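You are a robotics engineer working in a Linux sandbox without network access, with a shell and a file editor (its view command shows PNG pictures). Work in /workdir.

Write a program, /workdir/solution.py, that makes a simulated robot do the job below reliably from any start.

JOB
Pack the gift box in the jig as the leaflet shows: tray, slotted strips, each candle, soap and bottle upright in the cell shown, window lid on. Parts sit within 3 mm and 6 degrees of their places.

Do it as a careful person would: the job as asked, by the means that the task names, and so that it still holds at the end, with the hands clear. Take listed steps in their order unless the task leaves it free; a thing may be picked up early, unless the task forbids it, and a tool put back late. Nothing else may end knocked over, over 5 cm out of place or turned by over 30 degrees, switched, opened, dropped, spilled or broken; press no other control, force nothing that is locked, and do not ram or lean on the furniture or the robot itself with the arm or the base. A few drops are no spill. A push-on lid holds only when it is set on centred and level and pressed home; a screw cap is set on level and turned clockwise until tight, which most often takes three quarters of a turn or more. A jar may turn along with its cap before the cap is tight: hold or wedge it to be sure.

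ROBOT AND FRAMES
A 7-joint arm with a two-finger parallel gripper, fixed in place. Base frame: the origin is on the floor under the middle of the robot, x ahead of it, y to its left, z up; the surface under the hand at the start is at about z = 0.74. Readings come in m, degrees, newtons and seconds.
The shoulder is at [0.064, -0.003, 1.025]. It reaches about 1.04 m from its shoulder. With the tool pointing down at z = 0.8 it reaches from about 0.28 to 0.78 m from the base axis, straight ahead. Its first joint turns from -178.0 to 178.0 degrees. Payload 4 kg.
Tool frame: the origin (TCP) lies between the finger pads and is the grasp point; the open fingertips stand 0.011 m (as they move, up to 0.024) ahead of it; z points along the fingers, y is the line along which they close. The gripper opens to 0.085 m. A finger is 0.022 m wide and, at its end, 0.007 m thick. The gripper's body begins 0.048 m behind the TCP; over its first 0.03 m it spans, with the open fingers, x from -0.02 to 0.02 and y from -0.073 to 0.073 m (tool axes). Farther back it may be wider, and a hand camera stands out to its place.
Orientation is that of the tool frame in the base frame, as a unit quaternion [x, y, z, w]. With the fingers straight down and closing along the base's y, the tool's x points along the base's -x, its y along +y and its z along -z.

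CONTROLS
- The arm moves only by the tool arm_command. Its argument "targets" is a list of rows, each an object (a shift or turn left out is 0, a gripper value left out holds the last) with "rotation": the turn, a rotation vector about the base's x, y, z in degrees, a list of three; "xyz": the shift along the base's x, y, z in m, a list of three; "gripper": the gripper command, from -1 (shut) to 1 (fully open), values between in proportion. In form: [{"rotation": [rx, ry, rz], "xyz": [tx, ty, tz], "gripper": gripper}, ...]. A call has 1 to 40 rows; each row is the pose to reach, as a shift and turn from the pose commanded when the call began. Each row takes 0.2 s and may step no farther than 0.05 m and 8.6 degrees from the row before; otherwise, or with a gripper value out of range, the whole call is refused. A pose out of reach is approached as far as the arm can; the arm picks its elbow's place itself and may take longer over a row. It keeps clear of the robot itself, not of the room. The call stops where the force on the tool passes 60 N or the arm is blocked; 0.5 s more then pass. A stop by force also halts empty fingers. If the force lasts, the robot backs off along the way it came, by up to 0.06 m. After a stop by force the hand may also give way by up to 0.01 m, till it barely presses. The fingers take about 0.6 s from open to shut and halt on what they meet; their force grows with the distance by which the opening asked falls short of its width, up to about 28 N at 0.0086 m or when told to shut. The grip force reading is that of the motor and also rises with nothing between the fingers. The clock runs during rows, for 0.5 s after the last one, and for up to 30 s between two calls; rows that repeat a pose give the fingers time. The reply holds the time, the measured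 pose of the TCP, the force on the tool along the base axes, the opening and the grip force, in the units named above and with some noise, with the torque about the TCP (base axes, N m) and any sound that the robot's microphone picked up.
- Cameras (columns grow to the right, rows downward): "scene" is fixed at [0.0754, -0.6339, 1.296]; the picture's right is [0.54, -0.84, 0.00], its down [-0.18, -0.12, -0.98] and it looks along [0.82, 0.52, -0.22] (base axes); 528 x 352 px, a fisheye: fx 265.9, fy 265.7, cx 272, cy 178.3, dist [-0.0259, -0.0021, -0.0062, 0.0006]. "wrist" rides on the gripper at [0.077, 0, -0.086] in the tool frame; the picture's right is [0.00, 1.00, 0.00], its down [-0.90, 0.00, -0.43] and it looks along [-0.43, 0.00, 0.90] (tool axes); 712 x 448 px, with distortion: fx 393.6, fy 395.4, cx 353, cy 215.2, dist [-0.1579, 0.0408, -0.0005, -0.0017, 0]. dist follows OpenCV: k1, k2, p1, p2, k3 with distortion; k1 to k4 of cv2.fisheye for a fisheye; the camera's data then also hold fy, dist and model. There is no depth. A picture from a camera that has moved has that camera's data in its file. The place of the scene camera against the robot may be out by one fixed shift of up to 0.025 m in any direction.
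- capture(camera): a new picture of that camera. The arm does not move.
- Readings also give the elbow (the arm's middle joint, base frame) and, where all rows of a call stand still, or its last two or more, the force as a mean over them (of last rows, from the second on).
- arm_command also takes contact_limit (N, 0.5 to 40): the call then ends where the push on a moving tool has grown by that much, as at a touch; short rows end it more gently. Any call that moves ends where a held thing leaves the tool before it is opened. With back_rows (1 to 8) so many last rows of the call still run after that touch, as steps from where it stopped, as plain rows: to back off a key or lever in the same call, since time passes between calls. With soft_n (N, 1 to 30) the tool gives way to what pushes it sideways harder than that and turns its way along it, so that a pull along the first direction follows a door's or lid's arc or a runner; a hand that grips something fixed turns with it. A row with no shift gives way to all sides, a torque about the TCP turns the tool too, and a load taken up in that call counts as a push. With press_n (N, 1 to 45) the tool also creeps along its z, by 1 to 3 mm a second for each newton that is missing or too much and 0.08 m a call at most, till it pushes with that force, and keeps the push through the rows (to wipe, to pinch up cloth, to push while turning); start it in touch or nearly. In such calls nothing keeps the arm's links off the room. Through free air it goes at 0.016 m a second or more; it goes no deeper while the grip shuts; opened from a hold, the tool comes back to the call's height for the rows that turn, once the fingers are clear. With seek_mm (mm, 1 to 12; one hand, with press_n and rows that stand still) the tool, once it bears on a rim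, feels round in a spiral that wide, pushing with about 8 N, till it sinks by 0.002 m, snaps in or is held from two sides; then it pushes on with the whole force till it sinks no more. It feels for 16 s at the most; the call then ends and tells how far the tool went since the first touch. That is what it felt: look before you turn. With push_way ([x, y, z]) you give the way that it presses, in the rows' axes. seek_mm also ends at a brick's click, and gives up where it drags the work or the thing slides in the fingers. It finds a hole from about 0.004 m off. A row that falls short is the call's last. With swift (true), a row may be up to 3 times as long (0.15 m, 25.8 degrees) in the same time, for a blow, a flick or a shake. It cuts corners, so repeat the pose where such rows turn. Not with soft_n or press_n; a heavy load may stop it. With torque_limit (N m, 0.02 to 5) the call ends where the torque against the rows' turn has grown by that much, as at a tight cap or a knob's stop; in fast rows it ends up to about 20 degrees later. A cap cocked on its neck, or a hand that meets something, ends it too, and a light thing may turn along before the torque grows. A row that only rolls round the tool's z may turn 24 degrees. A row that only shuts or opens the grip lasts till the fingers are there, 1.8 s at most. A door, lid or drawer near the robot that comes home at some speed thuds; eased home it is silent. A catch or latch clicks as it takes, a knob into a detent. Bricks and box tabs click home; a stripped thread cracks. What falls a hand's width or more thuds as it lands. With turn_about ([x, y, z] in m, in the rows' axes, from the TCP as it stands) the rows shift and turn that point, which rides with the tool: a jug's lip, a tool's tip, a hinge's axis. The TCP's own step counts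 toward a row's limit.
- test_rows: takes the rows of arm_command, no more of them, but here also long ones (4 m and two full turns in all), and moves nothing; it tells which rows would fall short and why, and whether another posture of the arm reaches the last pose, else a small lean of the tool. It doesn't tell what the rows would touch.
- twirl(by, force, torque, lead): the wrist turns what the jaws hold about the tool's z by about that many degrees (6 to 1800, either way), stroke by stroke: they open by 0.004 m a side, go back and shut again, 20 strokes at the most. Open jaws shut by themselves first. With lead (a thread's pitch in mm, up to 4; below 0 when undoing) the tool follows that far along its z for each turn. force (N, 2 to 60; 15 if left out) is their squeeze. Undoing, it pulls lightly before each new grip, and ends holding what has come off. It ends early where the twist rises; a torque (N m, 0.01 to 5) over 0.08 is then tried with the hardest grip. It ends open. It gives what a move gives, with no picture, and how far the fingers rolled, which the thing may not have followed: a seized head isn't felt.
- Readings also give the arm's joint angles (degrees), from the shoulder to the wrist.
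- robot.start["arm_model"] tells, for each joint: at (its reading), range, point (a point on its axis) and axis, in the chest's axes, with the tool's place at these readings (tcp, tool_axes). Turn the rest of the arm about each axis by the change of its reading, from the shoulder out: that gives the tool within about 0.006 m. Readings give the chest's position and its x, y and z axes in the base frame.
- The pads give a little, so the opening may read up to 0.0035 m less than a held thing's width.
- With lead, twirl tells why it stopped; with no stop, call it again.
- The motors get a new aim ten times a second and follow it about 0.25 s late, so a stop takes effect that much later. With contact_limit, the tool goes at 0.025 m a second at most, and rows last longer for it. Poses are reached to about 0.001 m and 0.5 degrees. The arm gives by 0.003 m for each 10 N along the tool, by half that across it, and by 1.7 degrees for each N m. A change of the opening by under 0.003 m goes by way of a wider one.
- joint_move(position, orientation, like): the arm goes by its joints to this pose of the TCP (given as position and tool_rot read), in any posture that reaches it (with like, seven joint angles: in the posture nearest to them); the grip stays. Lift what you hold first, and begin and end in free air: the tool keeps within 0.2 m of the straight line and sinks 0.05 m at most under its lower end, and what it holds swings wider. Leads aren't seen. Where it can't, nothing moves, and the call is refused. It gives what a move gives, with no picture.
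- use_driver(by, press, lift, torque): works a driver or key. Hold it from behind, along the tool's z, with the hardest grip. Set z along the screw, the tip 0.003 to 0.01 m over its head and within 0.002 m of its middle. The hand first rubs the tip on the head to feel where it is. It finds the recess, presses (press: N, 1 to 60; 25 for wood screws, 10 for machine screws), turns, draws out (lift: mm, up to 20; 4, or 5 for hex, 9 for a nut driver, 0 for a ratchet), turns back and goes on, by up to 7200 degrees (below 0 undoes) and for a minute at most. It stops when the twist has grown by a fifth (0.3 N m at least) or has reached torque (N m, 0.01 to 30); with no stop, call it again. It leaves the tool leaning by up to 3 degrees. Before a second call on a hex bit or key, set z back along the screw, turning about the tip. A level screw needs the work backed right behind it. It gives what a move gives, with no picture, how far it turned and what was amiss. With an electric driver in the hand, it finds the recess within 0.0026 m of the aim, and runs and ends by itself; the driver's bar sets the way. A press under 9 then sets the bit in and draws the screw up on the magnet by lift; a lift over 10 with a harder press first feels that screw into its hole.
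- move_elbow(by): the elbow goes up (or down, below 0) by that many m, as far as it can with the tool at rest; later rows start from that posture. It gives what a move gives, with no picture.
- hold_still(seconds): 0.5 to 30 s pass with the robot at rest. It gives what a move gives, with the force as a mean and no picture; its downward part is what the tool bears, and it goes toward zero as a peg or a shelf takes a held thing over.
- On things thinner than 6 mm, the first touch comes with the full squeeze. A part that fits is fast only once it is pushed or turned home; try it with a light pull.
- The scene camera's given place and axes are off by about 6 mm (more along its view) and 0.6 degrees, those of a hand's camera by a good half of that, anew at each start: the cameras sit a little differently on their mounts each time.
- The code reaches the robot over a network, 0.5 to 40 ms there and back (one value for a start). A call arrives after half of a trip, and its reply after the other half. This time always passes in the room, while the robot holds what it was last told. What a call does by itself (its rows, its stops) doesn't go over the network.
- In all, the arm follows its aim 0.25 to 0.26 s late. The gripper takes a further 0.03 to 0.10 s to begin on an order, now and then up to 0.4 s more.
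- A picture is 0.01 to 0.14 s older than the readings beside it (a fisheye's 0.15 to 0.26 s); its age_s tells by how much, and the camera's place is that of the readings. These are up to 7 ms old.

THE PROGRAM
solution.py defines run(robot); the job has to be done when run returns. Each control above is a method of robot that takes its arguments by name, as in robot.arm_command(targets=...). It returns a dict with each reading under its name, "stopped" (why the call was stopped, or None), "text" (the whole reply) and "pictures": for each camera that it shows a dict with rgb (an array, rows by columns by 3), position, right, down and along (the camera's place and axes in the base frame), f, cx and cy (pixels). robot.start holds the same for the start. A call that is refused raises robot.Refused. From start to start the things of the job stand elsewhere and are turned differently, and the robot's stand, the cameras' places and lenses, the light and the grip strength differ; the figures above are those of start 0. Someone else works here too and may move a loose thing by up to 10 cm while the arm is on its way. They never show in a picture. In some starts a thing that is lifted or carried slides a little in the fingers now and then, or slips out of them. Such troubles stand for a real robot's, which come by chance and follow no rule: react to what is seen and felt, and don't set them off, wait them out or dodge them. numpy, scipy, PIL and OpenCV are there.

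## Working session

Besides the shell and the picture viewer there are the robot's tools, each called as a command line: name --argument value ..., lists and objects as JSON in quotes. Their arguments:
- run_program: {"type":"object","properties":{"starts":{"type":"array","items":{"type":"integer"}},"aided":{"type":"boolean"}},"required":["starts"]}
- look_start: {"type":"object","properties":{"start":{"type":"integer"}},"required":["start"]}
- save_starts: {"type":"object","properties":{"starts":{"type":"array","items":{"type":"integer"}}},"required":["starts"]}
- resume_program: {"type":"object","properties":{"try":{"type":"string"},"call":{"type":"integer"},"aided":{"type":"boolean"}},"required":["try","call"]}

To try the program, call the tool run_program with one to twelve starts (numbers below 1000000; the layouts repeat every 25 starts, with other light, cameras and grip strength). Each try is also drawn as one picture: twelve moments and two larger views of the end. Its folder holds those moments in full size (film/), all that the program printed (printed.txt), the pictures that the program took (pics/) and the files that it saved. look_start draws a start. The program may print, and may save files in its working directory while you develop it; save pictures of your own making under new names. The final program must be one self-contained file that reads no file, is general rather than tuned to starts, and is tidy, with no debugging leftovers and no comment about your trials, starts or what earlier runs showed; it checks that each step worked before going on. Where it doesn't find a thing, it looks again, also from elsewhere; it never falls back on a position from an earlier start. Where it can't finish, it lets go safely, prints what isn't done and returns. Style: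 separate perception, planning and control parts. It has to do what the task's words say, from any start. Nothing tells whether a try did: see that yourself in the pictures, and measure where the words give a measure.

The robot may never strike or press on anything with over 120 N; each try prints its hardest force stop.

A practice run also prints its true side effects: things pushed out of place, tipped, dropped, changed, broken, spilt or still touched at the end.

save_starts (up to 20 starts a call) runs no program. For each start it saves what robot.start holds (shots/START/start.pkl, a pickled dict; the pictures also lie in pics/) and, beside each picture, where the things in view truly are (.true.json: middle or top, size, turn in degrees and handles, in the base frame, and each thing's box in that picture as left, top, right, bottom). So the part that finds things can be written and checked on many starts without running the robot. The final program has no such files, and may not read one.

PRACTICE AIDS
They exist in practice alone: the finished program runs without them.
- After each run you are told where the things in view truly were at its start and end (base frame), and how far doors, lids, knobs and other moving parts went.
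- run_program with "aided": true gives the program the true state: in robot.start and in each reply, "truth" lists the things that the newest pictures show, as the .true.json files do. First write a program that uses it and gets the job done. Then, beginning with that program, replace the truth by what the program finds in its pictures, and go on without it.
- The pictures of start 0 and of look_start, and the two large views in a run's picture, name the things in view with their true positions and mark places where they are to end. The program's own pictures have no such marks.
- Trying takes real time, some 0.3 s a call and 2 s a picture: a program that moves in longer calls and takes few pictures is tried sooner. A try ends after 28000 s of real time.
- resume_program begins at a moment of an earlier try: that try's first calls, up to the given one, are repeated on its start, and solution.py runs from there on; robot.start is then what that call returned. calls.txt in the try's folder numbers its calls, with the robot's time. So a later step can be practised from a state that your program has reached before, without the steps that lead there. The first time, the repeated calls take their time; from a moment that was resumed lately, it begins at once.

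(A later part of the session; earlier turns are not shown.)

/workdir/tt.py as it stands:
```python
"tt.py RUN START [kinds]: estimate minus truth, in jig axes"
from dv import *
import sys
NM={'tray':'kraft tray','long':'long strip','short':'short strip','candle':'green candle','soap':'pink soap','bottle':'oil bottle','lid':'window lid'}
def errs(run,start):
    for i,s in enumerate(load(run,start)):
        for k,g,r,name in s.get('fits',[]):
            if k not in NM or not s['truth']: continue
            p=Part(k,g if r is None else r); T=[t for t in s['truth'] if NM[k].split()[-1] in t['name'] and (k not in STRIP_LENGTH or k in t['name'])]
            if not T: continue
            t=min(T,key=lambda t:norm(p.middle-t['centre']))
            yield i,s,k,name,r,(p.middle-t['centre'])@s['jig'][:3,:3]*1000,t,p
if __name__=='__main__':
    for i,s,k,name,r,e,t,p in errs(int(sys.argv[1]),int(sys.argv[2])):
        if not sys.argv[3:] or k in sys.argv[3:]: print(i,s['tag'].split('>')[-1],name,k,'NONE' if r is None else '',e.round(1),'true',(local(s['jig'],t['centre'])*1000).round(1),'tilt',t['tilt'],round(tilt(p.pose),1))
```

View /workdir/v/a.png

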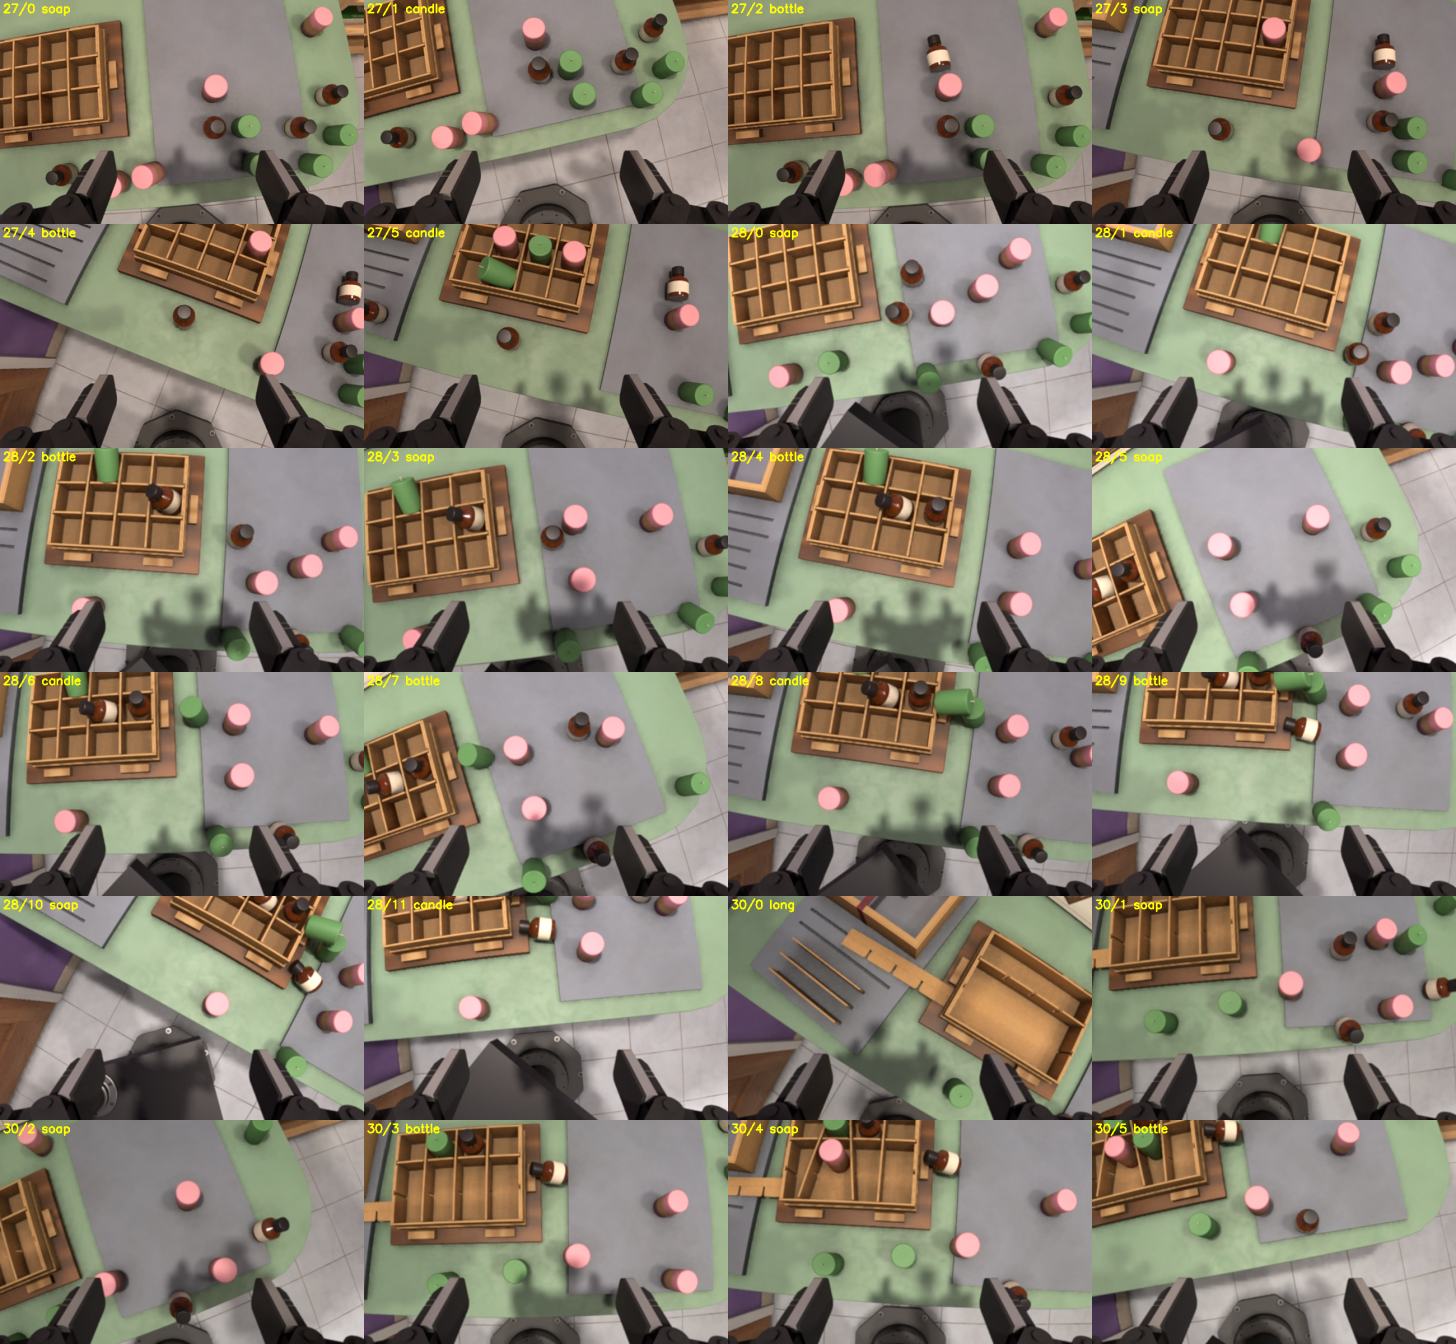

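```bash
cd /workdir && grep -B2 'early (None)' runs/025_start27/log.txt | grep -v '^--\|PRINT\|TROUBLE' | cut -c1-190 | head -8; grep -B3 -m1 'met something' runs/025_start27/log.txt | cut -c1-190;  python3 tt.py 25 27 tray long short | head -16 | cut -d' ' -f1,3-; grep 'pack_strip' runs/025_start27/log.txt | grep 'push_home\|press' | sed 's/pack_strip>slot_in>//' | cut -c1-130 | tail -22
```

```text
    refit_rim tray [2.5 2.3 -0. ] yaw 0.32 lean [0.04 0.24] moved [-0.1 -0. -0. ] [-0. 0. 0.] 0.87/159 0.87/159
#271 t391 pack_good n2 e[0.2 1.3 -9.4] 0.5 p[82.1 4.6 127.1] F[0. -2.3 -14.3] M[0.17 -0.01 -0.01] w22.9 
#272 t393 pack_good>empty_hand>put_down>carry>travel n11 e[0.6 -3.4 9. ] 0.4 p[-250.6 -164.3 132.1] F[0.3 -0.6 -0. ] M[0.02 0.06 -0. ] w22.9 
    refit_rim tray [2.4 2.4 -0. ] yaw 0.32 lean [-0.01 0.21] moved [-0.1 0.1 -0. ] [-0.1 -0. -0. ] 0.90/175 0.90/175
#286 t410 pack_good n2 e[0.8 0.8 -11.2] 0.4 p[82.1 4. 129.1] F[-0.6 -0.8 -13.4] M[0.13 -0.09 -0.01] w22.5 
#287 t413 pack_good>empty_hand>put_down>carry>travel n11 e[0.6 0.1 10.3] 0.4 p[-251.1 -160.9 130.9] F[-0.8 0.1 0.5] M[0.02 0.01 -0.01] w22.5 
    refit_rim tray [1.9 2.5 -0. ] yaw 0.36 lean [-0.02 0.22] moved [-0.5 0.1 -0. ] [-0. 0. 0.] 0.85/174 0.85/174
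#315 t455 pack_good n2 e[8.8 -1.6 -12.7] 1.5 p[-18.7 -43.3 131.9] F[9.6 0.7 -15.1] M[-0.04 0.27 -0.01] w22.9 
    refit tray [324.4 90.3 -8.4] yaw 0.13 lean [0.37 0.5 ] moved [-0.6 -0.2 -0.4] [-0.1 0.7 0.1] 0.98/106 0.97/116 0.94/213 0.94/214
#29 t50 pack_tray>fetch>take n3 e[-0.1 -0.6 -0.6] 0.4 p[367. 11.5 65.6] F[-0.6 0.5 0.6] M[-0.03 0.01 0. ] w22.2 
#30 t51 pack_tray>fetch>take>feel n6 e[-0.3 -0.8 -17.8] 0.2 p[366.9 11.6 54.8] F[0.3 0.1 -1.8] M[0. 0.04 0.02] w22.2 STOP row 5: touch 
TROUBLE the fingers met something on their way to the tray | pack_tray>fetch>take
13 refit tray  [-0.2  0.7 -0.3] true [324.8  89.5  11.9] tilt 0 0.6
15 find_part tray  [-0.2  0.6  0.1] true [297.8 101.4  11.9] tilt 0 0.5
16 refit tray  [-0.6  0.3 -0.3] true [297.8 101.4  11.9] tilt 0 0.4
17 refit_held tray  [ 0.2  0.2 12.9] true [ 1.9  0.3 94. ] tilt 0 17.5
18 refit tray  [-0.4  0.7  0.1] true [ 0.9 -0.7 20. ] tilt 0 0.4
19 refit long  [ 1.8 -0.3 -0.7] true [-335.2  -42.3    8. ] tilt 0 1.0
20 refit_held long  [ 0.8  0.3 -0.4] true [-1.1 28.4 99. ] tilt 1 0.5
20 refit_rim tray  [0.6 1.1 0.1] true [ 0.8 -0.6 20. ] tilt 0 0.4
21 refit long  [ 0.8  0.2 -0.6] true [-336.2  -75.3    8. ] tilt 0 1.3
22 refit_held long  [ 1.   0.4 -3.5] true [  0.8 -26.6 101. ] tilt 3 0.4
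22 refit_rim tray  [1.3 0.8 0. ] true [ 0.8 -0.6 20. ] tilt 0 0.4
23 refit short  [ 1.6  0.7 -0.2] true [-338.3 -108.3    8. ] tilt 0 1.7
24 refit_held short  [ 0.2 -1.9 -0.7] true [-50.2   0.5  96. ] tilt 3 0.2
24 refit_rim tray  [-0.4 -0.2  0. ] true [ 1.8  0.4 20. ] tilt 0 0.3
25 refit short  [ 0.4  0.5 -0.1] true [-340.3 -140.3    8. ] tilt 0 0.7
26 refit_held short  [0.8 2.1 0.6] true [ 2.8 -0.6 97. ] tilt 1 0.5
#116 t167 push_home>press n2 e[-0.7 0.8 0.3] 0.2 p[-53.8 -13. 51.8] F[-2.4 -0.8 -3. ] M[0.01 0.12 -0.03] w2.8 
#117 t168 push_home>press n2 e[-0.3 1.4 -0.4] 0.5 p[-52.6 -13.4 52.2] F[-3.5 2.1 -1.6] M[-0.01 0.05 -0.01] w2.8 
#118 t169 push_home>press n2 e[1.3 0.7 0.9] 0.2 p[-51.9 -13.1 51.2] F[-0.4 1.8 -3.7] M[-0.05 0.07 -0.14] w2.8 
#119 t170 push_home>feel n3 e[-1. -0.1 -10.9] 0.3 p[-51.8 -13.1 51.1] F[-0.9 0.4 -0.3] M[0.03 -0.04 -0.01] w2.8 STOP row 3: touch 
#120 t171 push_home>press n2 e[-0.7 -1.2 -0.1] 0.1 p[-52.1 -10.9 51.3] F[-0.1 -2.4 -5.7] M[0.02 0.37 -0.04] w2.8 
#121 t172 push_home>press n2 e[-1.4 0.7 0. ] 0.1 p[-54. -13.3 51.4] F[-2.7 -1.1 -2.2] M[0.01 0.03 -0.04] w2.8 
#122 t173 push_home>press n2 e[0.9 2.5 1.1] 0.3 p[-52.8 -15.4 50.2] F[-3.1 1.1 -1.9] M[-0.05 0.02 0.02] w2.8 
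#123 t174 push_home>press n2 e[2.6 -0.1 1.9] 0.3 p[-50.2 -14. 48.1] F[0. 3.1 0. ] M[-0.05 0.04 -0.06] w2.8 
#124 t175 push_home>feel n2 e[-2. 0.3 -3.5] 0.5 p[-50.5 -12.3 43.8] F[-0.6 2.3 -7.1] M[0. 0.29 0. ] w2.8 
#125 t176 push_home>feel n1 e[-1.1 0. -0.2] 0.3 p[-50.2 -12.9 44.1] F[-1. 2.2 -0.7] M[-0.06 0.05 0.01] w2.8 
#140 t195 press n3 e[2.2 0. -0.2] 0.4 p[2.4 12.9 81.9] F[0.7 -0.3 -1. ] M[-0. -0.01 -0.02] w3.4 
#141 t197 press n7 e[3.6 -0.1 0.6] 0.2 p[2.3 10.2 69.9] F[-2.3 1.1 0.6] M[-0.03 -0.04 0.01] w3.4 
#143 t200 push_home>feel n6 e[1.2 -0.2 -4.5] 0.2 p[2.1 9.4 44.8] F[-2. 1. -7.6] M[-0.04 -0.45 -0.01] w2.7 
#144 t200 push_home>feel n1 e[0.6 -0.1 -0.2] 0.3 p[2.2 9.2 45.1] F[-0.7 -0.4 -1.4] M[0.03 -0.11 0.02] w2.7 
#156 t217 press n3 e[0.7 0.1 0.4] 0.4 p[55.3 16.4 80.9] F[-1.6 0.9 -1.1] M[0.02 -0. 0.07] w2.7 
#157 t219 press n7 e[2.8 0.2 0.6] 0.4 p[55.4 13. 69. ] F[-2.9 0.1 -1.1] M[0.01 -0.07 0.06] w2.7 
#159 t221 push_home>feel n6 e[0.4 -0. -27.5] 0.5 p[55.3 11.7 67.6] F[-2.4 -0.3 -0. ] M[0.02 -0.08 -0.02] w2.7 STOP row 3: touch 
#160 t222 push_home>press n2 e[-0.3 0.7 1. ] 0.2 p[55.1 12.3 66.6] F[-5.7 0.5 -2.7] M[-0.03 -0.16 0.04] w2.7 
#161 t223 push_home>press n2 e[1. 0.6 0.8] 0.2 p[55. 11.8 65.8] F[-3.5 0.4 -1.1] M[0.01 0.01 0.03] w2.7 
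#162 t224 push_home>press n2 e[0.2 -1.4 1. ] 0.6 p[54.8 11. 64.8] F[-0.2 0.1 -1.1] M[0.02 0.18 0.02] w2.7 
#163 t225 push_home>press n2 e[-1.9 0.1 3.3] 0.8 p[56.3 10.8 61.5] F[-2.3 -0. -0.4] M[0.02 -0.1 -0.02] w2.7 
#164 t226 push_home>feel n5 e[0.5 -0.5 -3. ] 0.3 p[55.8 11.3 43.1] F[-0.4 -1.2 -3.5] M[0.01 -0.08 -0.01] w2.7 
```

```bash
cd /workdir && wc -l src/* && cat src/00_head.py src/10_picture.py
```

```text
  165 src/00_head.py
  382 src/10_picture.py
  155 src/20_things.py
  213 src/25_goods.py
   93 src/27_parts.py
  318 src/30_planning.py
   92 src/40_control.py
  507 src/50_job.py
 1925 total
"""Pack a gift box: tray into the jig, slotted strips, twelve goods as the leaflet shows, lid on.

The file has four parts:
  perception  finds the things in the wrist camera's pictures and reads the leaflet,
  planning    chooses grasps and viewpoints that the arm reaches without touching anything,
  control     moves the arm and the gripper,
  the job     strings these together, checks every step and repeats what did not work.
Lengths are in metres, angles in degrees, and a pose is a 4 x 4 matrix in the base frame.
"""
from collections import namedtuple
from dataclasses import dataclass
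from functools import partial
from itertools import product

import cv2
import numpy as np
from scipy.spatial.transform import Rotation

MM = 0.001
X, Y, Z = np.eye(3)

# Every part has its origin in the middle of its underside and its x along its length;
# the jig has it on top of its board. Pairs are half a length and half a width.
TABLE_HEIGHT = 0.74
MAT_THICKNESS = 6 * MM
PAD_CORNERS, PAD_THICKNESS = np.array([(-135.0, -89.0), (135.0, 281.0)]) * MM, 12 * MM
JIG_HALF, JIG_THICKNESS, JIG_BEVEL = np.array([140.0, 110.0]) * MM, 14 * MM, 1.5 * MM
BLOCK_OUTER, BLOCK_HEIGHT = np.array([130.4, 100.8]) * MM, 11.8 * MM
BLOCK_HALF_LENGTH, BLOCK_SPREAD = 25 * MM, 70 * MM
TRAY_HALF, TRAY_STEP = np.array([113.5, 84.0]) * MM, 20 * MM
RIM_OUTER, RIM_INNER = np.array([110.0, 80.5]) * MM, np.array([104.5, 78.0]) * MM
TRAY_HEIGHT, TRAY_FLOOR = 40 * MM, 4 * MM
STRIP_LENGTH = {"long": 214 * MM, "short": 155 * MM}
STRIP_THICKNESS, STRIP_HEIGHT = 3 * MM, 36 * MM
STRIP_PITCH, STRIP_FOOT = 33 * MM, 4 * MM
CELL = 53 * MM
GOOD_RADIUS = 19 * MM
GOOD_HEIGHT = {"candle": 52 * MM, "soap": 54 * MM, "bottle": 60 * MM}
CAP_RADIUS, CAP_FACE_RADIUS, CAP_FOOT, BOTTLE_SHOULDER = 11 * MM, 10.35 * MM, 43 * MM, 32 * MM
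BOTTLE_LABEL, SOAP_BAND, SOAP_RADIUS = (6.5 * MM, 29 * MM), (16 * MM, 35 * MM), 18.75 * MM
LID_HALF, LID_HEIGHT, LID_FRAME = np.array([114.5, 85.0]) * MM, 51 * MM, 12.2 * MM
RIBBON_HALF, BOW_HALF, BOW_HEIGHT = 6 * MM, np.array([41.0, 9.0]) * MM, 18 * MM
HEIGHT = {"tray": TRAY_HEIGHT, "long": STRIP_HEIGHT, "short": STRIP_HEIGHT, "lid": LID_HEIGHT, **GOOD_HEIGHT}
LEAFLET_LEAN, LEAFLET_SIZE = 30.0, np.array([0.41, 0.31])
PLAN_HALF, PLAN_CENTRE = np.array([41.0, 32.2]) * MM, np.array([310.0, 45.0]) * MM


class Trouble(Exception):
    """A step did not work."""


@dataclass(eq=False)
class Part:
    """A thing to be packed. Once it is, `seat` is its pose in the tray."""
    kind: str
    pose: np.ndarray
    seat: np.ndarray = None
    lost: bool = False

    @property
    def middle(self):
        return place(self.pose, Z * HEIGHT[self.kind] / 2)

    @property
    def top(self):
        return place(self.pose, Z * HEIGHT[self.kind])


# ======================================================================================
# Geometry
# ======================================================================================

def turn(vector):
    """Rotation matrix of a rotation vector in degrees."""
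    return cv2.Rodrigues(np.radians(np.asarray(vector, float)))[0]


def turn_vector(matrix):
    return Rotation.from_matrix(matrix).as_rotvec(degrees=True)


def frame(position=(0, 0, 0), axes=np.eye(3)):
    pose = np.eye(4)
    pose[:3, :3], pose[:3, 3] = axes, position
    return pose


def flat(position, yaw=0.0):
    return frame(position, turn(Z * yaw))


def place(pose, points):
    """Points given in a pose's own frame, in the outer frame."""
    return np.asarray(points, float) @ pose[:3, :3].T + pose[:3, 3]


def local(pose, points):
    """Points given in the outer frame, in a pose's own frame."""
    return (np.asarray(points, float) - pose[:3, 3]) @ pose[:3, :3]


def inverse(pose):
    return frame(local(pose, (0, 0, 0)), pose[:3, :3].T)


def shifted(pose, shift):
    return frame(pose[:3, 3] + shift, pose[:3, :3])


def swung(pose, point, vector):
    """A pose turned by a rotation vector about a point of the outer frame."""
    return frame(point, turn(vector)) @ shifted(pose, -np.asarray(point))


def norm(vectors):
    return np.linalg.norm(vectors, axis=-1)


def unit(vectors):
    return vectors / np.maximum(norm(vectors), 1e-12)[..., None]


def wrap(angle, period=360):
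    return (angle + period / 2) % period - period / 2


def bearing(vector):
    return np.degrees(np.arctan2(vector[1], vector[0]))


def angle_between(a, b):
    return np.degrees(np.arccos(np.clip(unit(a) @ unit(b), -1, 1)))


def tilt(pose):
    return angle_between(pose[:3, 2], Z)


def level(pose, height=None):
    """A pose turned upright, and brought to a height if one is given."""
    return flat((*pose[:2, 3], pose[2, 3] if height is None else height), bearing(pose[:3, 0]))


def pointing(position, axis, side=X):
    """A pose with its z along `axis` and its x as near to `side` as may be."""
    z = unit(np.asarray(axis, float))
    y = unit(np.cross(z, side if abs(z @ side) < 0.99 else Z))
    return frame(position, np.column_stack([np.cross(y, z), y, z]))


def apart(a, b):
    """Distance and angle between two poses."""
    return norm(a[:3, 3] - b[:3, 3]), norm(turn_vector(a[:3, :3].T @ b[:3, :3]))


def blend(a, b, share):
    swing = turn_vector(b[:3, :3] @ a[:3, :3].T)
    return frame(a[:3, 3] + share * (b[:3, 3] - a[:3, 3]), turn(share * swing) @ a[:3, :3])


def fingertip(opening):
    """How far the fingertips stand ahead of the TCP; they move on an arc."""
    return np.sqrt(0.0575 ** 2 - (opening / 2 - 0.0057) ** 2) - 0.033


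# ======================================================================================
# Perception: pictures
# ======================================================================================

# A colour is a stretch in the plane (log red/green, log blue/green), which shade hardly
# changes, with a tolerance. The bench top serves as the white balance.
BENCH_CHROMA = np.array([-0.11, -0.22])
COLOURS = {
    "bench": [((-0.11, -0.22), (-0.12, -0.23), 0.06)],
    "grey": [((0.02, 0.02), (0.05, -0.03), 0.06)],
    "paper": [((0.09, -0.12), (0.10, -0.14), 0.05)],
    "jig": [((0.28, -0.20), (0.52, -0.45), 0.07)],
    "kraft": [((0.27, -0.38), (0.58, -0.90), 0.12)],
    "brown": [((0.28, -0.26), (0.55, -0.85), 0.15), ((0.28, -0.20), (0.52, -0.45), 0.09)],
    "ribbon": [((0.66, 0.05), (0.90, 0.14), 0.11)],
    "candle": [((-0.24, -0.40), (-0.50, -0.75), 0.12)],
    "soap": [((0.38, 0.00), (0.52, 0.06), 0.13)],
    "amber": [((0.74, 0.35), (0.86, -1.40), 0.17)],
}


class Camera:
    """What is learnt about the wrist camera: how it sits on its mount, and its colour cast."""

    def __init__(self):
        self.mount = np.zeros(6)
        self.cast = None

    def balance(self, chroma):
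        centre = BENCH_CHROMA
        for radius in (0.09, 0.06, 0.04):
            near = chroma[norm(chroma - centre) < radius]
            if len(near) < 200:
                return np.zeros(2)
            centre = np.median(near, axis=0)
        self.cast = centre - BENCH_CHROMA
        return self.cast


def camera_pose(data):
    u, _, v = np.linalg.svd(np.column_stack([data["right"], data["down"], data["along"]]))
    return frame(data["position"], u @ v)


class Picture:
    """A picture of the wrist camera, with the hand's pose and opening at that moment."""

    def __init__(self, data, camera, tool, opening):
        self.camera, self.tool = camera, tool
        self.rgb = np.asarray(data["rgb"], np.float32)
        self.nominal = camera_pose(data)
        self.focal = np.array([data["f"], data.get("fy", data["f"])])
        self.centre = np.array([data["cx"], data["cy"]])
        self.distortion = np.array(data.get("dist", np.zeros(5)), float)
        self.logs = np.log(cv2.GaussianBlur(self.rgb, (0, 0), 0.8) + 2)
        chroma = self.logs[..., [0, 2]] - self.logs[..., [1]]
        cast = camera.balance(chroma[::4, ::4]) if camera.cast is None else camera.cast
        self.chroma = (chroma - cast).astype(np.float32)
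        self.free = self._free_of_fingers(opening)
        self._colours = {}

    def pose(self, mount=None):
        mount = self.camera.mount if mount is None else mount
        return self.nominal @ frame(mount[:3], turn(mount[3:]))

    @property
    def eye(self):
        return self.pose()[:3, 3]

    def project(self, points, mount=None):
        seen = local(self.pose(mount), points)
        ideal = seen[..., :2] / np.maximum(seen[..., 2:], 1e-3)
        x, y = ideal[..., 0], ideal[..., 1]
        r2 = np.minimum(x * x + y * y, 3)
        k1, k2, p1, p2, k3 = self.distortion
        skew = np.stack([2 * p1 * x * y + p2 * (r2 + 2 * x * x), p1 * (r2 + 2 * y * y) + 2 * p2 * x * y], -1)
        bent = ideal * (1 + r2 * (k1 + r2 * (k2 + r2 * k3)))[..., None] + skew * (r2 < 3)[..., None]
        return bent * self.focal + self.centre

    def rays(self, pixels):
        bent = (np.asarray(pixels, float).reshape(-1, 1, 2) - self.centre) / self.focal
        ideal = cv2.undistortPoints(bent, np.eye(3), self.distortion).reshape(-1, 2)
        return unit(np.column_stack([ideal, np.ones(len(ideal))]) @ self.pose()[:3, :3].T)

    def colour(self, name):
        """For each pixel, from 0 to 1, how well it matches a named colour."""
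        if name not in self._colours:
            self._colours[name] = colour_match(self.chroma, name)
        return self._colours[name]

    def read(self, image, pixels):
        """Values of an image of this picture's size between its pixels."""
        grid = np.clip(pixels, -9, 9999).astype(np.float32).reshape(-1, pixels.shape[-2], 2)
        values = cv2.remap(image, grid, None, cv2.INTER_LINEAR, borderValue=0)
        return values.reshape(pixels.shape[:-1] + image.shape[2:])

    def shows(self, pixels):
        return self.read(self.free, pixels) > 0.99

    def sample(self, name, points):
        """Colour match where points appear; NaN where they are out of sight."""
        pixels = self.project(points)
        return np.where(self.shows(pixels), self.read(self.colour(name), pixels), np.nan)

    def _free_of_fingers(self, opening):
        free = np.zeros(self.rgb.shape[:2], np.uint8)
        free[3:-3, 3:-3] = 1
        for side, piece in product((-1, 1), finger_pieces(opening, margin=1.5 * MM)):
            pixels = self.project(place(self.tool, piece * (1, side, 1)))
            cv2.fillConvexPoly(free, cv2.convexHull(np.clip(pixels, -3000, 3000).astype(np.int32)), 0)
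        return free.astype(np.float32)


def colour_match(chroma, name):
    match = 0
    for start, end, tolerance in COLOURS[name]:
        run = np.subtract(end, start).astype(np.float32)
        a, b = chroma[..., 0] - np.float32(start[0]), chroma[..., 1] - np.float32(start[1])
        share = np.clip((a * run[0] + b * run[1]) / (run @ run), 0, 1)
        miss = ((a - share * run[0]) ** 2 + (b - share * run[1]) ** 2) / np.float32(tolerance ** 2)
        match = np.maximum(match, 1 / (1 + miss ** 3))
    return match


def finger_pieces(opening, margin=0.0):
    """Corners of the convex pieces of the finger on the tool's +y side."""
    face, tip = opening / 2, fingertip(opening)

    def section(back, half_width, inner, outer):
        return [(x, y, tip - back) for x in (-half_width - margin, half_width + margin) for y in (inner, outer + margin)]

    end = section(-margin, 0.011, face - margin / 3, face + 0.007)
    root = section(0.037, 0.011, face - margin / 3, face + 0.014)
    joint = section(0.039, 0.019, face + 0.001, face + 0.018)
    knuckle = section(0.047, 0.019, face + 0.001, face + 0.031)
    palm = section(tip + 0.064, 0.019, 0.010, 0.066 + face / 6)
    return [np.array(a + b) for a, b in ((end, root), (joint, knuckle), (knuckle, palm))]


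# ======================================================================================
# Perception: fitting the edges of a known shape to pictures
# ======================================================================================

# Points on edges, in a part's frame, with the edges' direction and the way out of the face
# that they bound. `look` is that face's colour, "bright" (brighter than what lies beyond)
# or "any".
Edges = namedtuple("Edges", "points along outward look")
Fit = namedtuple("Fit", "pose support count")
MOUNT_SLACK = [3 * MM, 3 * MM, 5 * MM, 0.3, 0.3, 0.3]


def line(start, end, outward, look, spacing=6 * MM):
    start, end = np.asarray(start, float), np.asarray(end, float)
    count = max(2, int(norm(end - start) / spacing))
    points = start + np.outer((np.arange(count) + 0.5) / count, end - start)
    return Edges(points, np.tile(unit(end - start), (count, 1)), np.tile(outward, (count, 1)).astype(float), look)


def rectangle(half, height, look, inward=False, spacing=6 * MM):
    edges = []
    for out, run in ((X, Y), (-X, Y), (Y, X), (-Y, X)):
        middle, reach = out * (*half, 0) + Z * height, run * (*half, 0) * 0.96
        edges.append(line(middle - reach, middle + reach, -out if inward else out, look, spacing))
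    return edges


def some(edges, keep):
    return Edges(edges.points[keep], edges.along[keep], edges.outward[keep], edges.look)


def box(half, bottom, top):
    return np.array([(-half[0], -half[1], bottom), (half[0], half[1], top)])


def crosses(corners, eye, points, beyond=False):
    """Whether the sight lines to points pass through a box before them, or also beyond them."""
    run = points - eye
    run = np.where(np.abs(run) < 1e-9, 1e-9, run)
    ends = (corners[:, None] - eye) / run
    enter, leave = ends.min(axis=0).max(axis=1), ends.max(axis=0).min(axis=1)
    return (enter < leave) & (leave > 0) & (beyond | (enter < 1))


def silhouette(boxes, eye, look, spacing=6 * MM):
    """The outline of a body made of boxes, as seen from `eye`."""
    edges = []
    for index, corners in enumerate(boxes):
        for axis, i, j in product(range(3), (0, 1), (0, 1)):
            a, b = (axis + 1) % 3, (axis + 2) % 3
            out_a, out_b = np.eye(3)[a] * (2 * i - 1), np.eye(3)[b] * (2 * j - 1)
            ends = corners.copy()
            ends[:, a], ends[:, b] = corners[i, a], corners[j, b]
            if ((eye - ends[0]) @ out_a > 0) == ((eye - ends[0]) @ out_b > 0):
                continue
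            edge = line(ends[0], ends[1], out_a + out_b, look, spacing)
            for other in boxes[:index] + boxes[index + 1:]:
                edge = some(edge, ~crosses(other, eye, edge.points, beyond=True))
            edges.append(edge)
    return edges


def project_edges(picture, pose, edges):
    """For each look, the edge points in the part's and the base frame, their pixels and outward normals."""
    for look in sorted({edge.look for edge in edges if len(edge.points)}):
        own, along, outward = (np.concatenate([edge[k] for edge in edges if edge.look == look]) for k in range(3))
        points = place(pose, np.array([own, own + along * 1e-4, own + outward * 1e-4]))
        pixels, ahead, beside = picture.project(points)
        normal = unit(ahead - pixels)[:, ::-1] * (1, -1)
        normal *= np.sign(np.sum((beside - pixels) * normal, axis=1))[:, None]
        yield look, own, points[0], pixels, normal


def scan_edges(poses, shifts, outline, pictures, width=2 * MM):
    """Try each pose at each shift; returns each at its best shift, the best first."""
    ranked = []
    for pose in poses:
        score = np.zeros(len(shifts))
        for picture in pictures:
            for look, _, points, _, normal in project_edges(picture, pose, outline(local(pose, picture.eye))):
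                centre = points.mean(axis=0)
                pixels = picture.project(points) + (picture.project(centre + shifts) - picture.project(centre))[:, None]
                step = normal * max(2.0, width * picture.focal[0] / norm(centre - picture.eye))
                image = picture.colour(look) if look in COLOURS else picture.logs
                fall = picture.read(image, pixels - step) - picture.read(image, pixels + step)
                if look not in COLOURS:
                    fall = np.clip((fall.mean(axis=-1) if look == "bright" else norm(fall) / np.sqrt(3)) / 0.35, -1, 1)
                score += np.sum((fall - 0.3) * picture.shows(pixels), axis=1)
        ranked.append((score.max(), shifted(pose, shifts[score.argmax()])))
    return [pose for _, pose in sorted(ranked, key=lambda item: -item[0])]


def lattice(half, step, heights=(0.0,)):
    ticks = np.arange(-round(half / step), round(half / step) + 1) * step
    return np.array(list(product(ticks, ticks, heights)))


def match_edges(picture, pose, edges, reach):
    """Search across projected edges for those in the picture.

    Returns the part's points in sight, the pixels found, their normals and which were found.
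    """
    results = []
    for look, own, points, pixels, normal in project_edges(picture, pose, edges):
        shown = picture.shows(pixels[:, None] + normal[:, None] * [[-2], [2]]).all(axis=1)
        if not shown.any():
            continue
        own, points, pixels, normal = (a[shown] for a in (own, points, pixels, normal))
        tangent = normal[:, ::-1] * (1, -1)
        span = np.maximum(reach * picture.focal[0] / norm(points - picture.eye), 1.5)
        steps = np.arange(-np.ceil(span.max()) - 3, np.ceil(span.max()) + 3.1, 0.5)
        across = pixels[:, None] + normal[:, None] * steps[:, None]

        def profile(image):
            return sum(picture.read(image, across + k * tangent[:, None]) for k in (-1.5, -0.5, 0.5, 1.5)) / 4

        colours = profile(picture.rgb)
        fall = colours[:, 3:-5] + colours[:, 2:-6] - colours[:, 5:-3] - colours[:, 6:-2]
        slope = np.maximum(fall.mean(axis=2), 0) if look == "bright" else norm(fall) / np.sqrt(3)
        offsets = steps[4:-4]
        score = np.sqrt(slope) * (slope > 3) * picture.shows(across[:, 4:-4])
        if look in COLOURS:
            match = profile(picture.colour(look))
            score = score * np.maximum(match[:, :-8] - match[:, 8:] - 0.2, 0)
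        score = score * np.maximum(1 - 0.5 * (offsets / span[:, None]) ** 2, 0) * (np.abs(offsets) <= span[:, None])
        before, at, after = slope[:, :-2], slope[:, 1:-1], slope[:, 2:]
        score = score[:, 1:-1] * ((at >= before) & (at > after))
        best = np.arange(len(own)), score.argmax(axis=1)
        fraction = 0.5 * (before - after)[best] / np.minimum((before - 2 * at + after)[best], -1e-6)
        offset = offsets[1:-1][best[1]] + 0.5 * np.clip(fraction, -1, 1)
        results.append((own, pixels + normal * offset[:, None], normal, score[best] > 0))
    return [np.concatenate(column) for column in zip(*results)]


def nudged(pose, change):
    return pose @ frame(change[:3], turn(change[3:6]))


def fit_edges(guess, outline, pictures, reach, slack, calibrate=False):
    """Move a part from a guessed pose until its edges lie on those in the pictures.

    `outline(eye)` gives the edges that an eye in the part's frame sees, `reach` is how far off
    they may be, and `slack` how far the part may shift along and turn about its own axes.
    With `calibrate`, the camera's seat on its mount is fitted along with the part.
    """
    camera = pictures[0].camera
    slack = np.concatenate([slack, MOUNT_SLACK if calibrate else []])
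    state = np.concatenate([np.zeros(6), camera.mount if calibrate else []]) / slack
    reaches = [reach * 0.6 ** k for k in range(12) if reach * 0.6 ** k > 1.2 * MM] + [1.2 * MM, 1.0 * MM]
    support, count = 0.0, 0
    for reach in reaches:
        pose = nudged(guess, state * slack)
        matches = [(p, match_edges(p, pose, outline(local(pose, p.eye)), reach)) for p in pictures]
        matches = [(p, found) for p, found in matches if found]
        if not matches:
            return Fit(pose, 0.0, 0)

        def misses(values):
            values = values * slack
            moved, mount = nudged(guess, values), values[6:] if calibrate else None
            return np.concatenate([np.sum((p.project(place(moved, own), mount) - pixels) * normal, axis=1)[found]
                                   for p, (own, pixels, normal, found) in matches])

        pixel = np.mean([norm(pose[:3, 3] - p.eye) / p.focal[0] for p, _ in matches])
        scale = max(0.4, 0.25 * reach / pixel)
        miss = misses(state)
        jacobian = np.column_stack([(misses(state + 1e-3 * step) - miss) / 1e-3 for step in np.eye(len(state))])
        change = np.zeros(len(state))
        for _ in range(6):
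            weight = 1 / (1 + ((miss + jacobian @ change) / scale) ** 2) / (2.5 * scale) ** 2
            stiffness = jacobian.T @ (jacobian * weight[:, None]) + np.eye(len(state))
            change = -np.linalg.solve(stiffness, jacobian.T @ (weight * miss) + state)
        state = state + change
        if calibrate:
            camera.mount = (state * slack)[6:]
        count = int(np.sum(np.abs(misses(state)) < max(1.0, 0.55 * MM / pixel)))
        support = count / sum(len(found[0]) for _, found in matches)
    return Fit(nudged(guess, state * slack), support, count)


def slack(x, y, z, roll, pitch, yaw):
    """How far a part may be off, given in millimetres and degrees."""
    return np.array([x * MM, y * MM, z * MM, roll, pitch, yaw])


# ======================================================================================
# Perception: searching the bench for a shape
# ======================================================================================

def ground_grid(centre, half, height, step):
    x, y = np.meshgrid(np.arange(-half, half, step), np.arange(-half, half, step))
    return np.stack([x + centre[0], y + centre[1], np.full_like(x, height)], axis=-1)


def evidence(pictures, colour, points, strict=True):
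    """From -1 to 1, whether points show a colour (in all pictures if `strict`); 0 if unseen."""
    stack = np.array([picture.sample(colour, points) for picture in pictures])
    seen = np.isfinite(stack)
    value = np.where(seen, stack, 1).min(axis=0) if strict else np.nansum(stack, axis=0) / np.maximum(seen.sum(axis=0), 1)
    return np.where(seen.any(axis=0), 2 * value - 1, 0).astype(np.float32)


def search(layers, grid, radius, yaws, keep=1):
    """The best level poses of a pattern, each with its score of at most 1.

    A layer is a map of evidence on `grid` with a function that tells where, in the part's
    frame, the evidence should be there (1) and where it should not (-1).
    """
    step = grid[0, 1, 0] - grid[0, 0, 0]
    ticks = np.arange(-int(radius / step), int(radius / step) + 1) * step
    window = np.stack(np.meshgrid(ticks, ticks, [0.0]), axis=-1)[:, :, 0]
    scores = []
    for yaw in yaws:
        own, total, parts = local(flat((0, 0, 0), yaw), window), 0, 0
        for values, pattern in layers:
            wanted = pattern(own[..., 0], own[..., 1])
            signs = [sign for sign in (1, -1) if np.any(wanted == sign)]
            kernel = sum(sign * (wanted == sign) / np.sum(wanted == sign) for sign in signs)
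            total = total + cv2.filter2D(values, -1, kernel.astype(np.float32), borderType=cv2.BORDER_CONSTANT)
            parts += len(signs)
        scores.append(total / parts)
    best, which = np.max(scores, axis=0), np.argmax(scores, axis=0)
    found = []
    for _ in range(keep):
        at = np.unravel_index(best.argmax(), best.shape)
        found.append((float(best[at]), flat(grid[at], yaws[which[at]])))
        best[norm(grid - grid[at]) < radius] = -1
    return found


def outside(x, y, half):
    """How far points lie outside a rectangle (inside: below 0)."""
    return np.maximum(np.abs(x) - half[0], np.abs(y) - half[1])


def slab(half, depth, rim):
    """Pattern of a rectangle: filled to `depth` from its edge, with a clear `rim` around it."""
    def pattern(x, y):
        distance = outside(x, y, half)
        return ((distance < 0) & (distance > -depth)).astype(int) - ((distance > 0) & (distance < rim))
    return pattern
```

```bash
cd /workdir && cat src/20_things.py
```

```text
# ======================================================================================
# Perception: the jig, the tray, the strips and the lid
# ======================================================================================

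SLIDING = slack(10, 10, 0.03, 0.02, 0.02, 2)


def board_outline(eye):
    return rectangle(JIG_HALF, -JIG_BEVEL, "brown")


def jig_outline(eye):
    edges = [edge for edge in board_outline(eye) if (eye - edge.points[0]) @ edge.outward[0] < 0]
    blocks = [(s * BLOCK_OUTER[0] * X, s * X, Y) for s in (-1, 1)]
    blocks += [(s * BLOCK_OUTER[1] * Y + t * BLOCK_SPREAD * X, s * Y, X) for s, t in product((-1, 1), (-1, 1))]
    for middle, out, run in blocks:
        top = middle + BLOCK_HEIGHT * Z
        edges.append(line(top - run * BLOCK_HALF_LENGTH * 0.9, top + run * BLOCK_HALF_LENGTH * 0.9, out, "bright"))
        for side in (-run, run):
            corner = top + side * BLOCK_HALF_LENGTH
            edges.append(line(corner - out * 0.002, corner - out * 0.011, side, "bright", 3 * MM))
    return edges


def find_jig(pictures):
    """The jig, with its x to the robot's right and its y away from the robot, or None."""
    grid = ground_grid((0.45, 0.2), 0.65, TABLE_HEIGHT + JIG_THICKNESS, 6 * MM)
    layers = [(evidence(pictures, "jig", grid), slab(JIG_HALF, 0.2, 0)),
              (evidence(pictures, "brown", grid), slab(JIG_HALF, 0.02, 0.02))]
    (score, pose), = search(layers, grid, 0.21, np.arange(0, 180, 3))
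    if score < 0.4:
        return None
    if pose[:2, 1] @ pose[:2, 3] < 0:
        pose = pose @ flat((0, 0, 0), 180)
    fit = fit_edges(pose, board_outline, pictures, 12 * MM, slack(10, 10, 3, 0.5, 0.5, 3))
    return fit.pose if fit.support > 0.4 else None


def calibrate_on_jig(jig, pictures):
    """Fit the jig and the camera's mount together to pictures taken from several sides."""
    rough = fit_edges(level(jig, TABLE_HEIGHT + JIG_THICKNESS), board_outline, pictures, 14 * MM, SLIDING, calibrate=True)
    return fit_edges(rough.pose, jig_outline, pictures, 2 * MM, SLIDING, calibrate=True)


def refit_jig(guess, pictures):
    fit = fit_edges(level(guess, TABLE_HEIGHT + JIG_THICKNESS), board_outline, pictures, 8 * MM, SLIDING)
    return fit.pose if fit.support > 0.55 else None


def tray_silhouette(eye):
    return silhouette([box(TRAY_HALF, 0, TRAY_STEP), box(RIM_OUTER, TRAY_STEP, TRAY_HEIGHT)], eye, "brown")


def tray_rim(eye, spacing=6 * MM):
    """Both edges of the rim's top, which is lit better than the walls below it."""
    edges = rectangle(RIM_OUTER, TRAY_HEIGHT, "bright", spacing=spacing)
    for edge in rectangle(RIM_INNER, TRAY_HEIGHT, "bright", inward=True, spacing=spacing):
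        if (eye - edge.points[0]) @ edge.outward[0] > 0.1 * eye[2]:
            edges.append(some(edge, np.abs(np.abs(edge.points[:, 1]) - CELL / 2) > 6 * MM))
    return edges


def tray_outline(eye):
    return tray_silhouette(eye) + tray_rim(eye)


def refine_tray(guess, pictures, reach):
    """The silhouette guides best on the bench, and the rim on the jig, which is brown too."""
    roughs = [fit_edges(guess, outline, pictures, reach, slack(10, 10, 5, 3, 3, 4)) for outline in (tray_silhouette, tray_rim)]
    return max((fit_edges(rough.pose, tray_outline, pictures, 1.5 * MM, slack(3, 3, 3, 2, 2, 2)) for rough in roughs),
               key=lambda fit: fit.count)


def find_tray(pictures, near, within):
    grid = ground_grid(near, within + 0.15, TABLE_HEIGHT + MAT_THICKNESS + TRAY_HEIGHT, 5 * MM)
    layers = [(evidence(pictures, "kraft", grid), slab(RIM_OUTER, 0.2, 0.02))]
    fits = [refine_tray(shifted(pose, -TRAY_HEIGHT * Z), pictures, 12 * MM)
            for score, pose in search(layers, grid, 0.17, np.arange(0, 180, 3), keep=2) if score > 0.35]
    return best_fit(fits)


def best_fit(fits, support=0.5, count=30):
    return max((fit for fit in fits if fit.support > support and fit.count > count), key=lambda fit: fit.count, default=None)


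def strip_outline(kind, buried=0.0):
    """Edges of a strip whose lowest `buried` is hidden."""
    half = np.array([STRIP_LENGTH[kind], STRIP_THICKNESS]) / 2

    def outline(eye):
        edges = silhouette([box(half, buried, STRIP_HEIGHT)], eye, "brown", 4 * MM)
        edges = [edge for edge in edges if not buried or edge.points[:, 2].max() > buried + MM]
        creases = rectangle(half, STRIP_HEIGHT, "bright")
        return edges + [edge for edge in creases if (eye - edge.points[0]) @ edge.outward[0] > 0 and eye[2] > STRIP_HEIGHT]
    return outline


RACK = ["short"] * 3 + ["long"] * 2


def refine_standing_strip(kind, guess, pictures, reach):
    return fit_edges(guess, strip_outline(kind, PAD_THICKNESS - STRIP_FOOT), pictures, reach, slack(5, 4, 0.5, 2, 0.3, 2))


def find_rack(pictures, jig):
    """The poses of the five strips that stand in the pad, from near to far, or None."""
    def pattern(x, y):
        wanted = np.zeros(x.shape, int)
        for index, kind in enumerate(RACK):
            off, end = np.abs(y - (index - 2) * STRIP_PITCH), np.abs(x) - STRIP_LENGTH[kind] / 2
            wanted += (off < 2.5 * MM) & (end < 0)
            wanted -= (off < 2.5 * MM) & (end > 4 * MM) & (end < 0.03) | (np.abs(off - 0.014) < 2 * MM) & (end < 0)
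        return wanted

    foot = TABLE_HEIGHT + STRIP_FOOT
    grid = ground_grid(place(jig, (-0.33, -0.08, 0)), 0.27, foot + 0.7 * STRIP_HEIGHT, 2.5 * MM)
    yaws = bearing(jig[:3, 0]) + np.arange(-20, 20.1, 1.5)
    (score, rack), = search([(evidence(pictures, "brown", grid, strict=False), pattern)], grid, 0.16, yaws)
    rack[2, 3] = foot
    fits = [refine_standing_strip(kind, rack @ frame((index - 2) * STRIP_PITCH * Y), pictures, 6 * MM)
            for index, kind in enumerate(RACK)]
    return [fit.pose for fit in fits] if score > 0.25 and all(fit.support > 0.3 for fit in fits) else None


def lid_silhouette(eye):
    return silhouette([box(LID_HALF, 0, LID_HEIGHT)], eye, "brown")


def lid_outline(eye):
    edges = lid_silhouette(eye) + rectangle(LID_HALF - LID_FRAME, LID_HEIGHT, "bright", inward=True)
    edges += [edge for edge in rectangle(LID_HALF, LID_HEIGHT, "bright") if (eye - edge.points[0]) @ edge.outward[0] > 0]
    edges = [some(edge, np.abs(edge.points[:, 0]) > RIBBON_HALF + 3 * MM) for edge in edges]
    for across, along in product((-1, 1), (-1, 1)):
        start = np.array([across * RIBBON_HALF, along * 0.025, LID_HEIGHT])
        edges.append(line(start, start + along * 0.055 * Y, across * X, "ribbon"))
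    return edges


def refine_lid(guess, pictures, reach):
    rough = fit_edges(guess, lid_silhouette, pictures, reach, slack(10, 10, 5, 3, 3, 4))
    return fit_edges(rough.pose, lid_outline, pictures, 2.5 * MM, slack(3, 3, 3, 2, 2, 2))


def find_lid(pictures, near, within):
    def ribbon(x, y):
        return (outside(x, y, (RIBBON_HALF, LID_HALF[1])) < 0).astype(int)

    grid = ground_grid(near, within + 0.15, TABLE_HEIGHT + PAD_THICKNESS + LID_HEIGHT, 4 * MM)
    layers = [(evidence(pictures, "kraft", grid, strict=False), slab(LID_HALF, LID_FRAME, 0.02)),
              (evidence(pictures, "ribbon", grid, strict=False), ribbon)]
    fits = [refine_lid(shifted(pose, -LID_HEIGHT * Z), pictures, 12 * MM)
            for score, pose in search(layers, grid, 0.17, np.arange(0, 180, 3), keep=2) if score > 0.15]
    return best_fit(fits, support=0.4)
```

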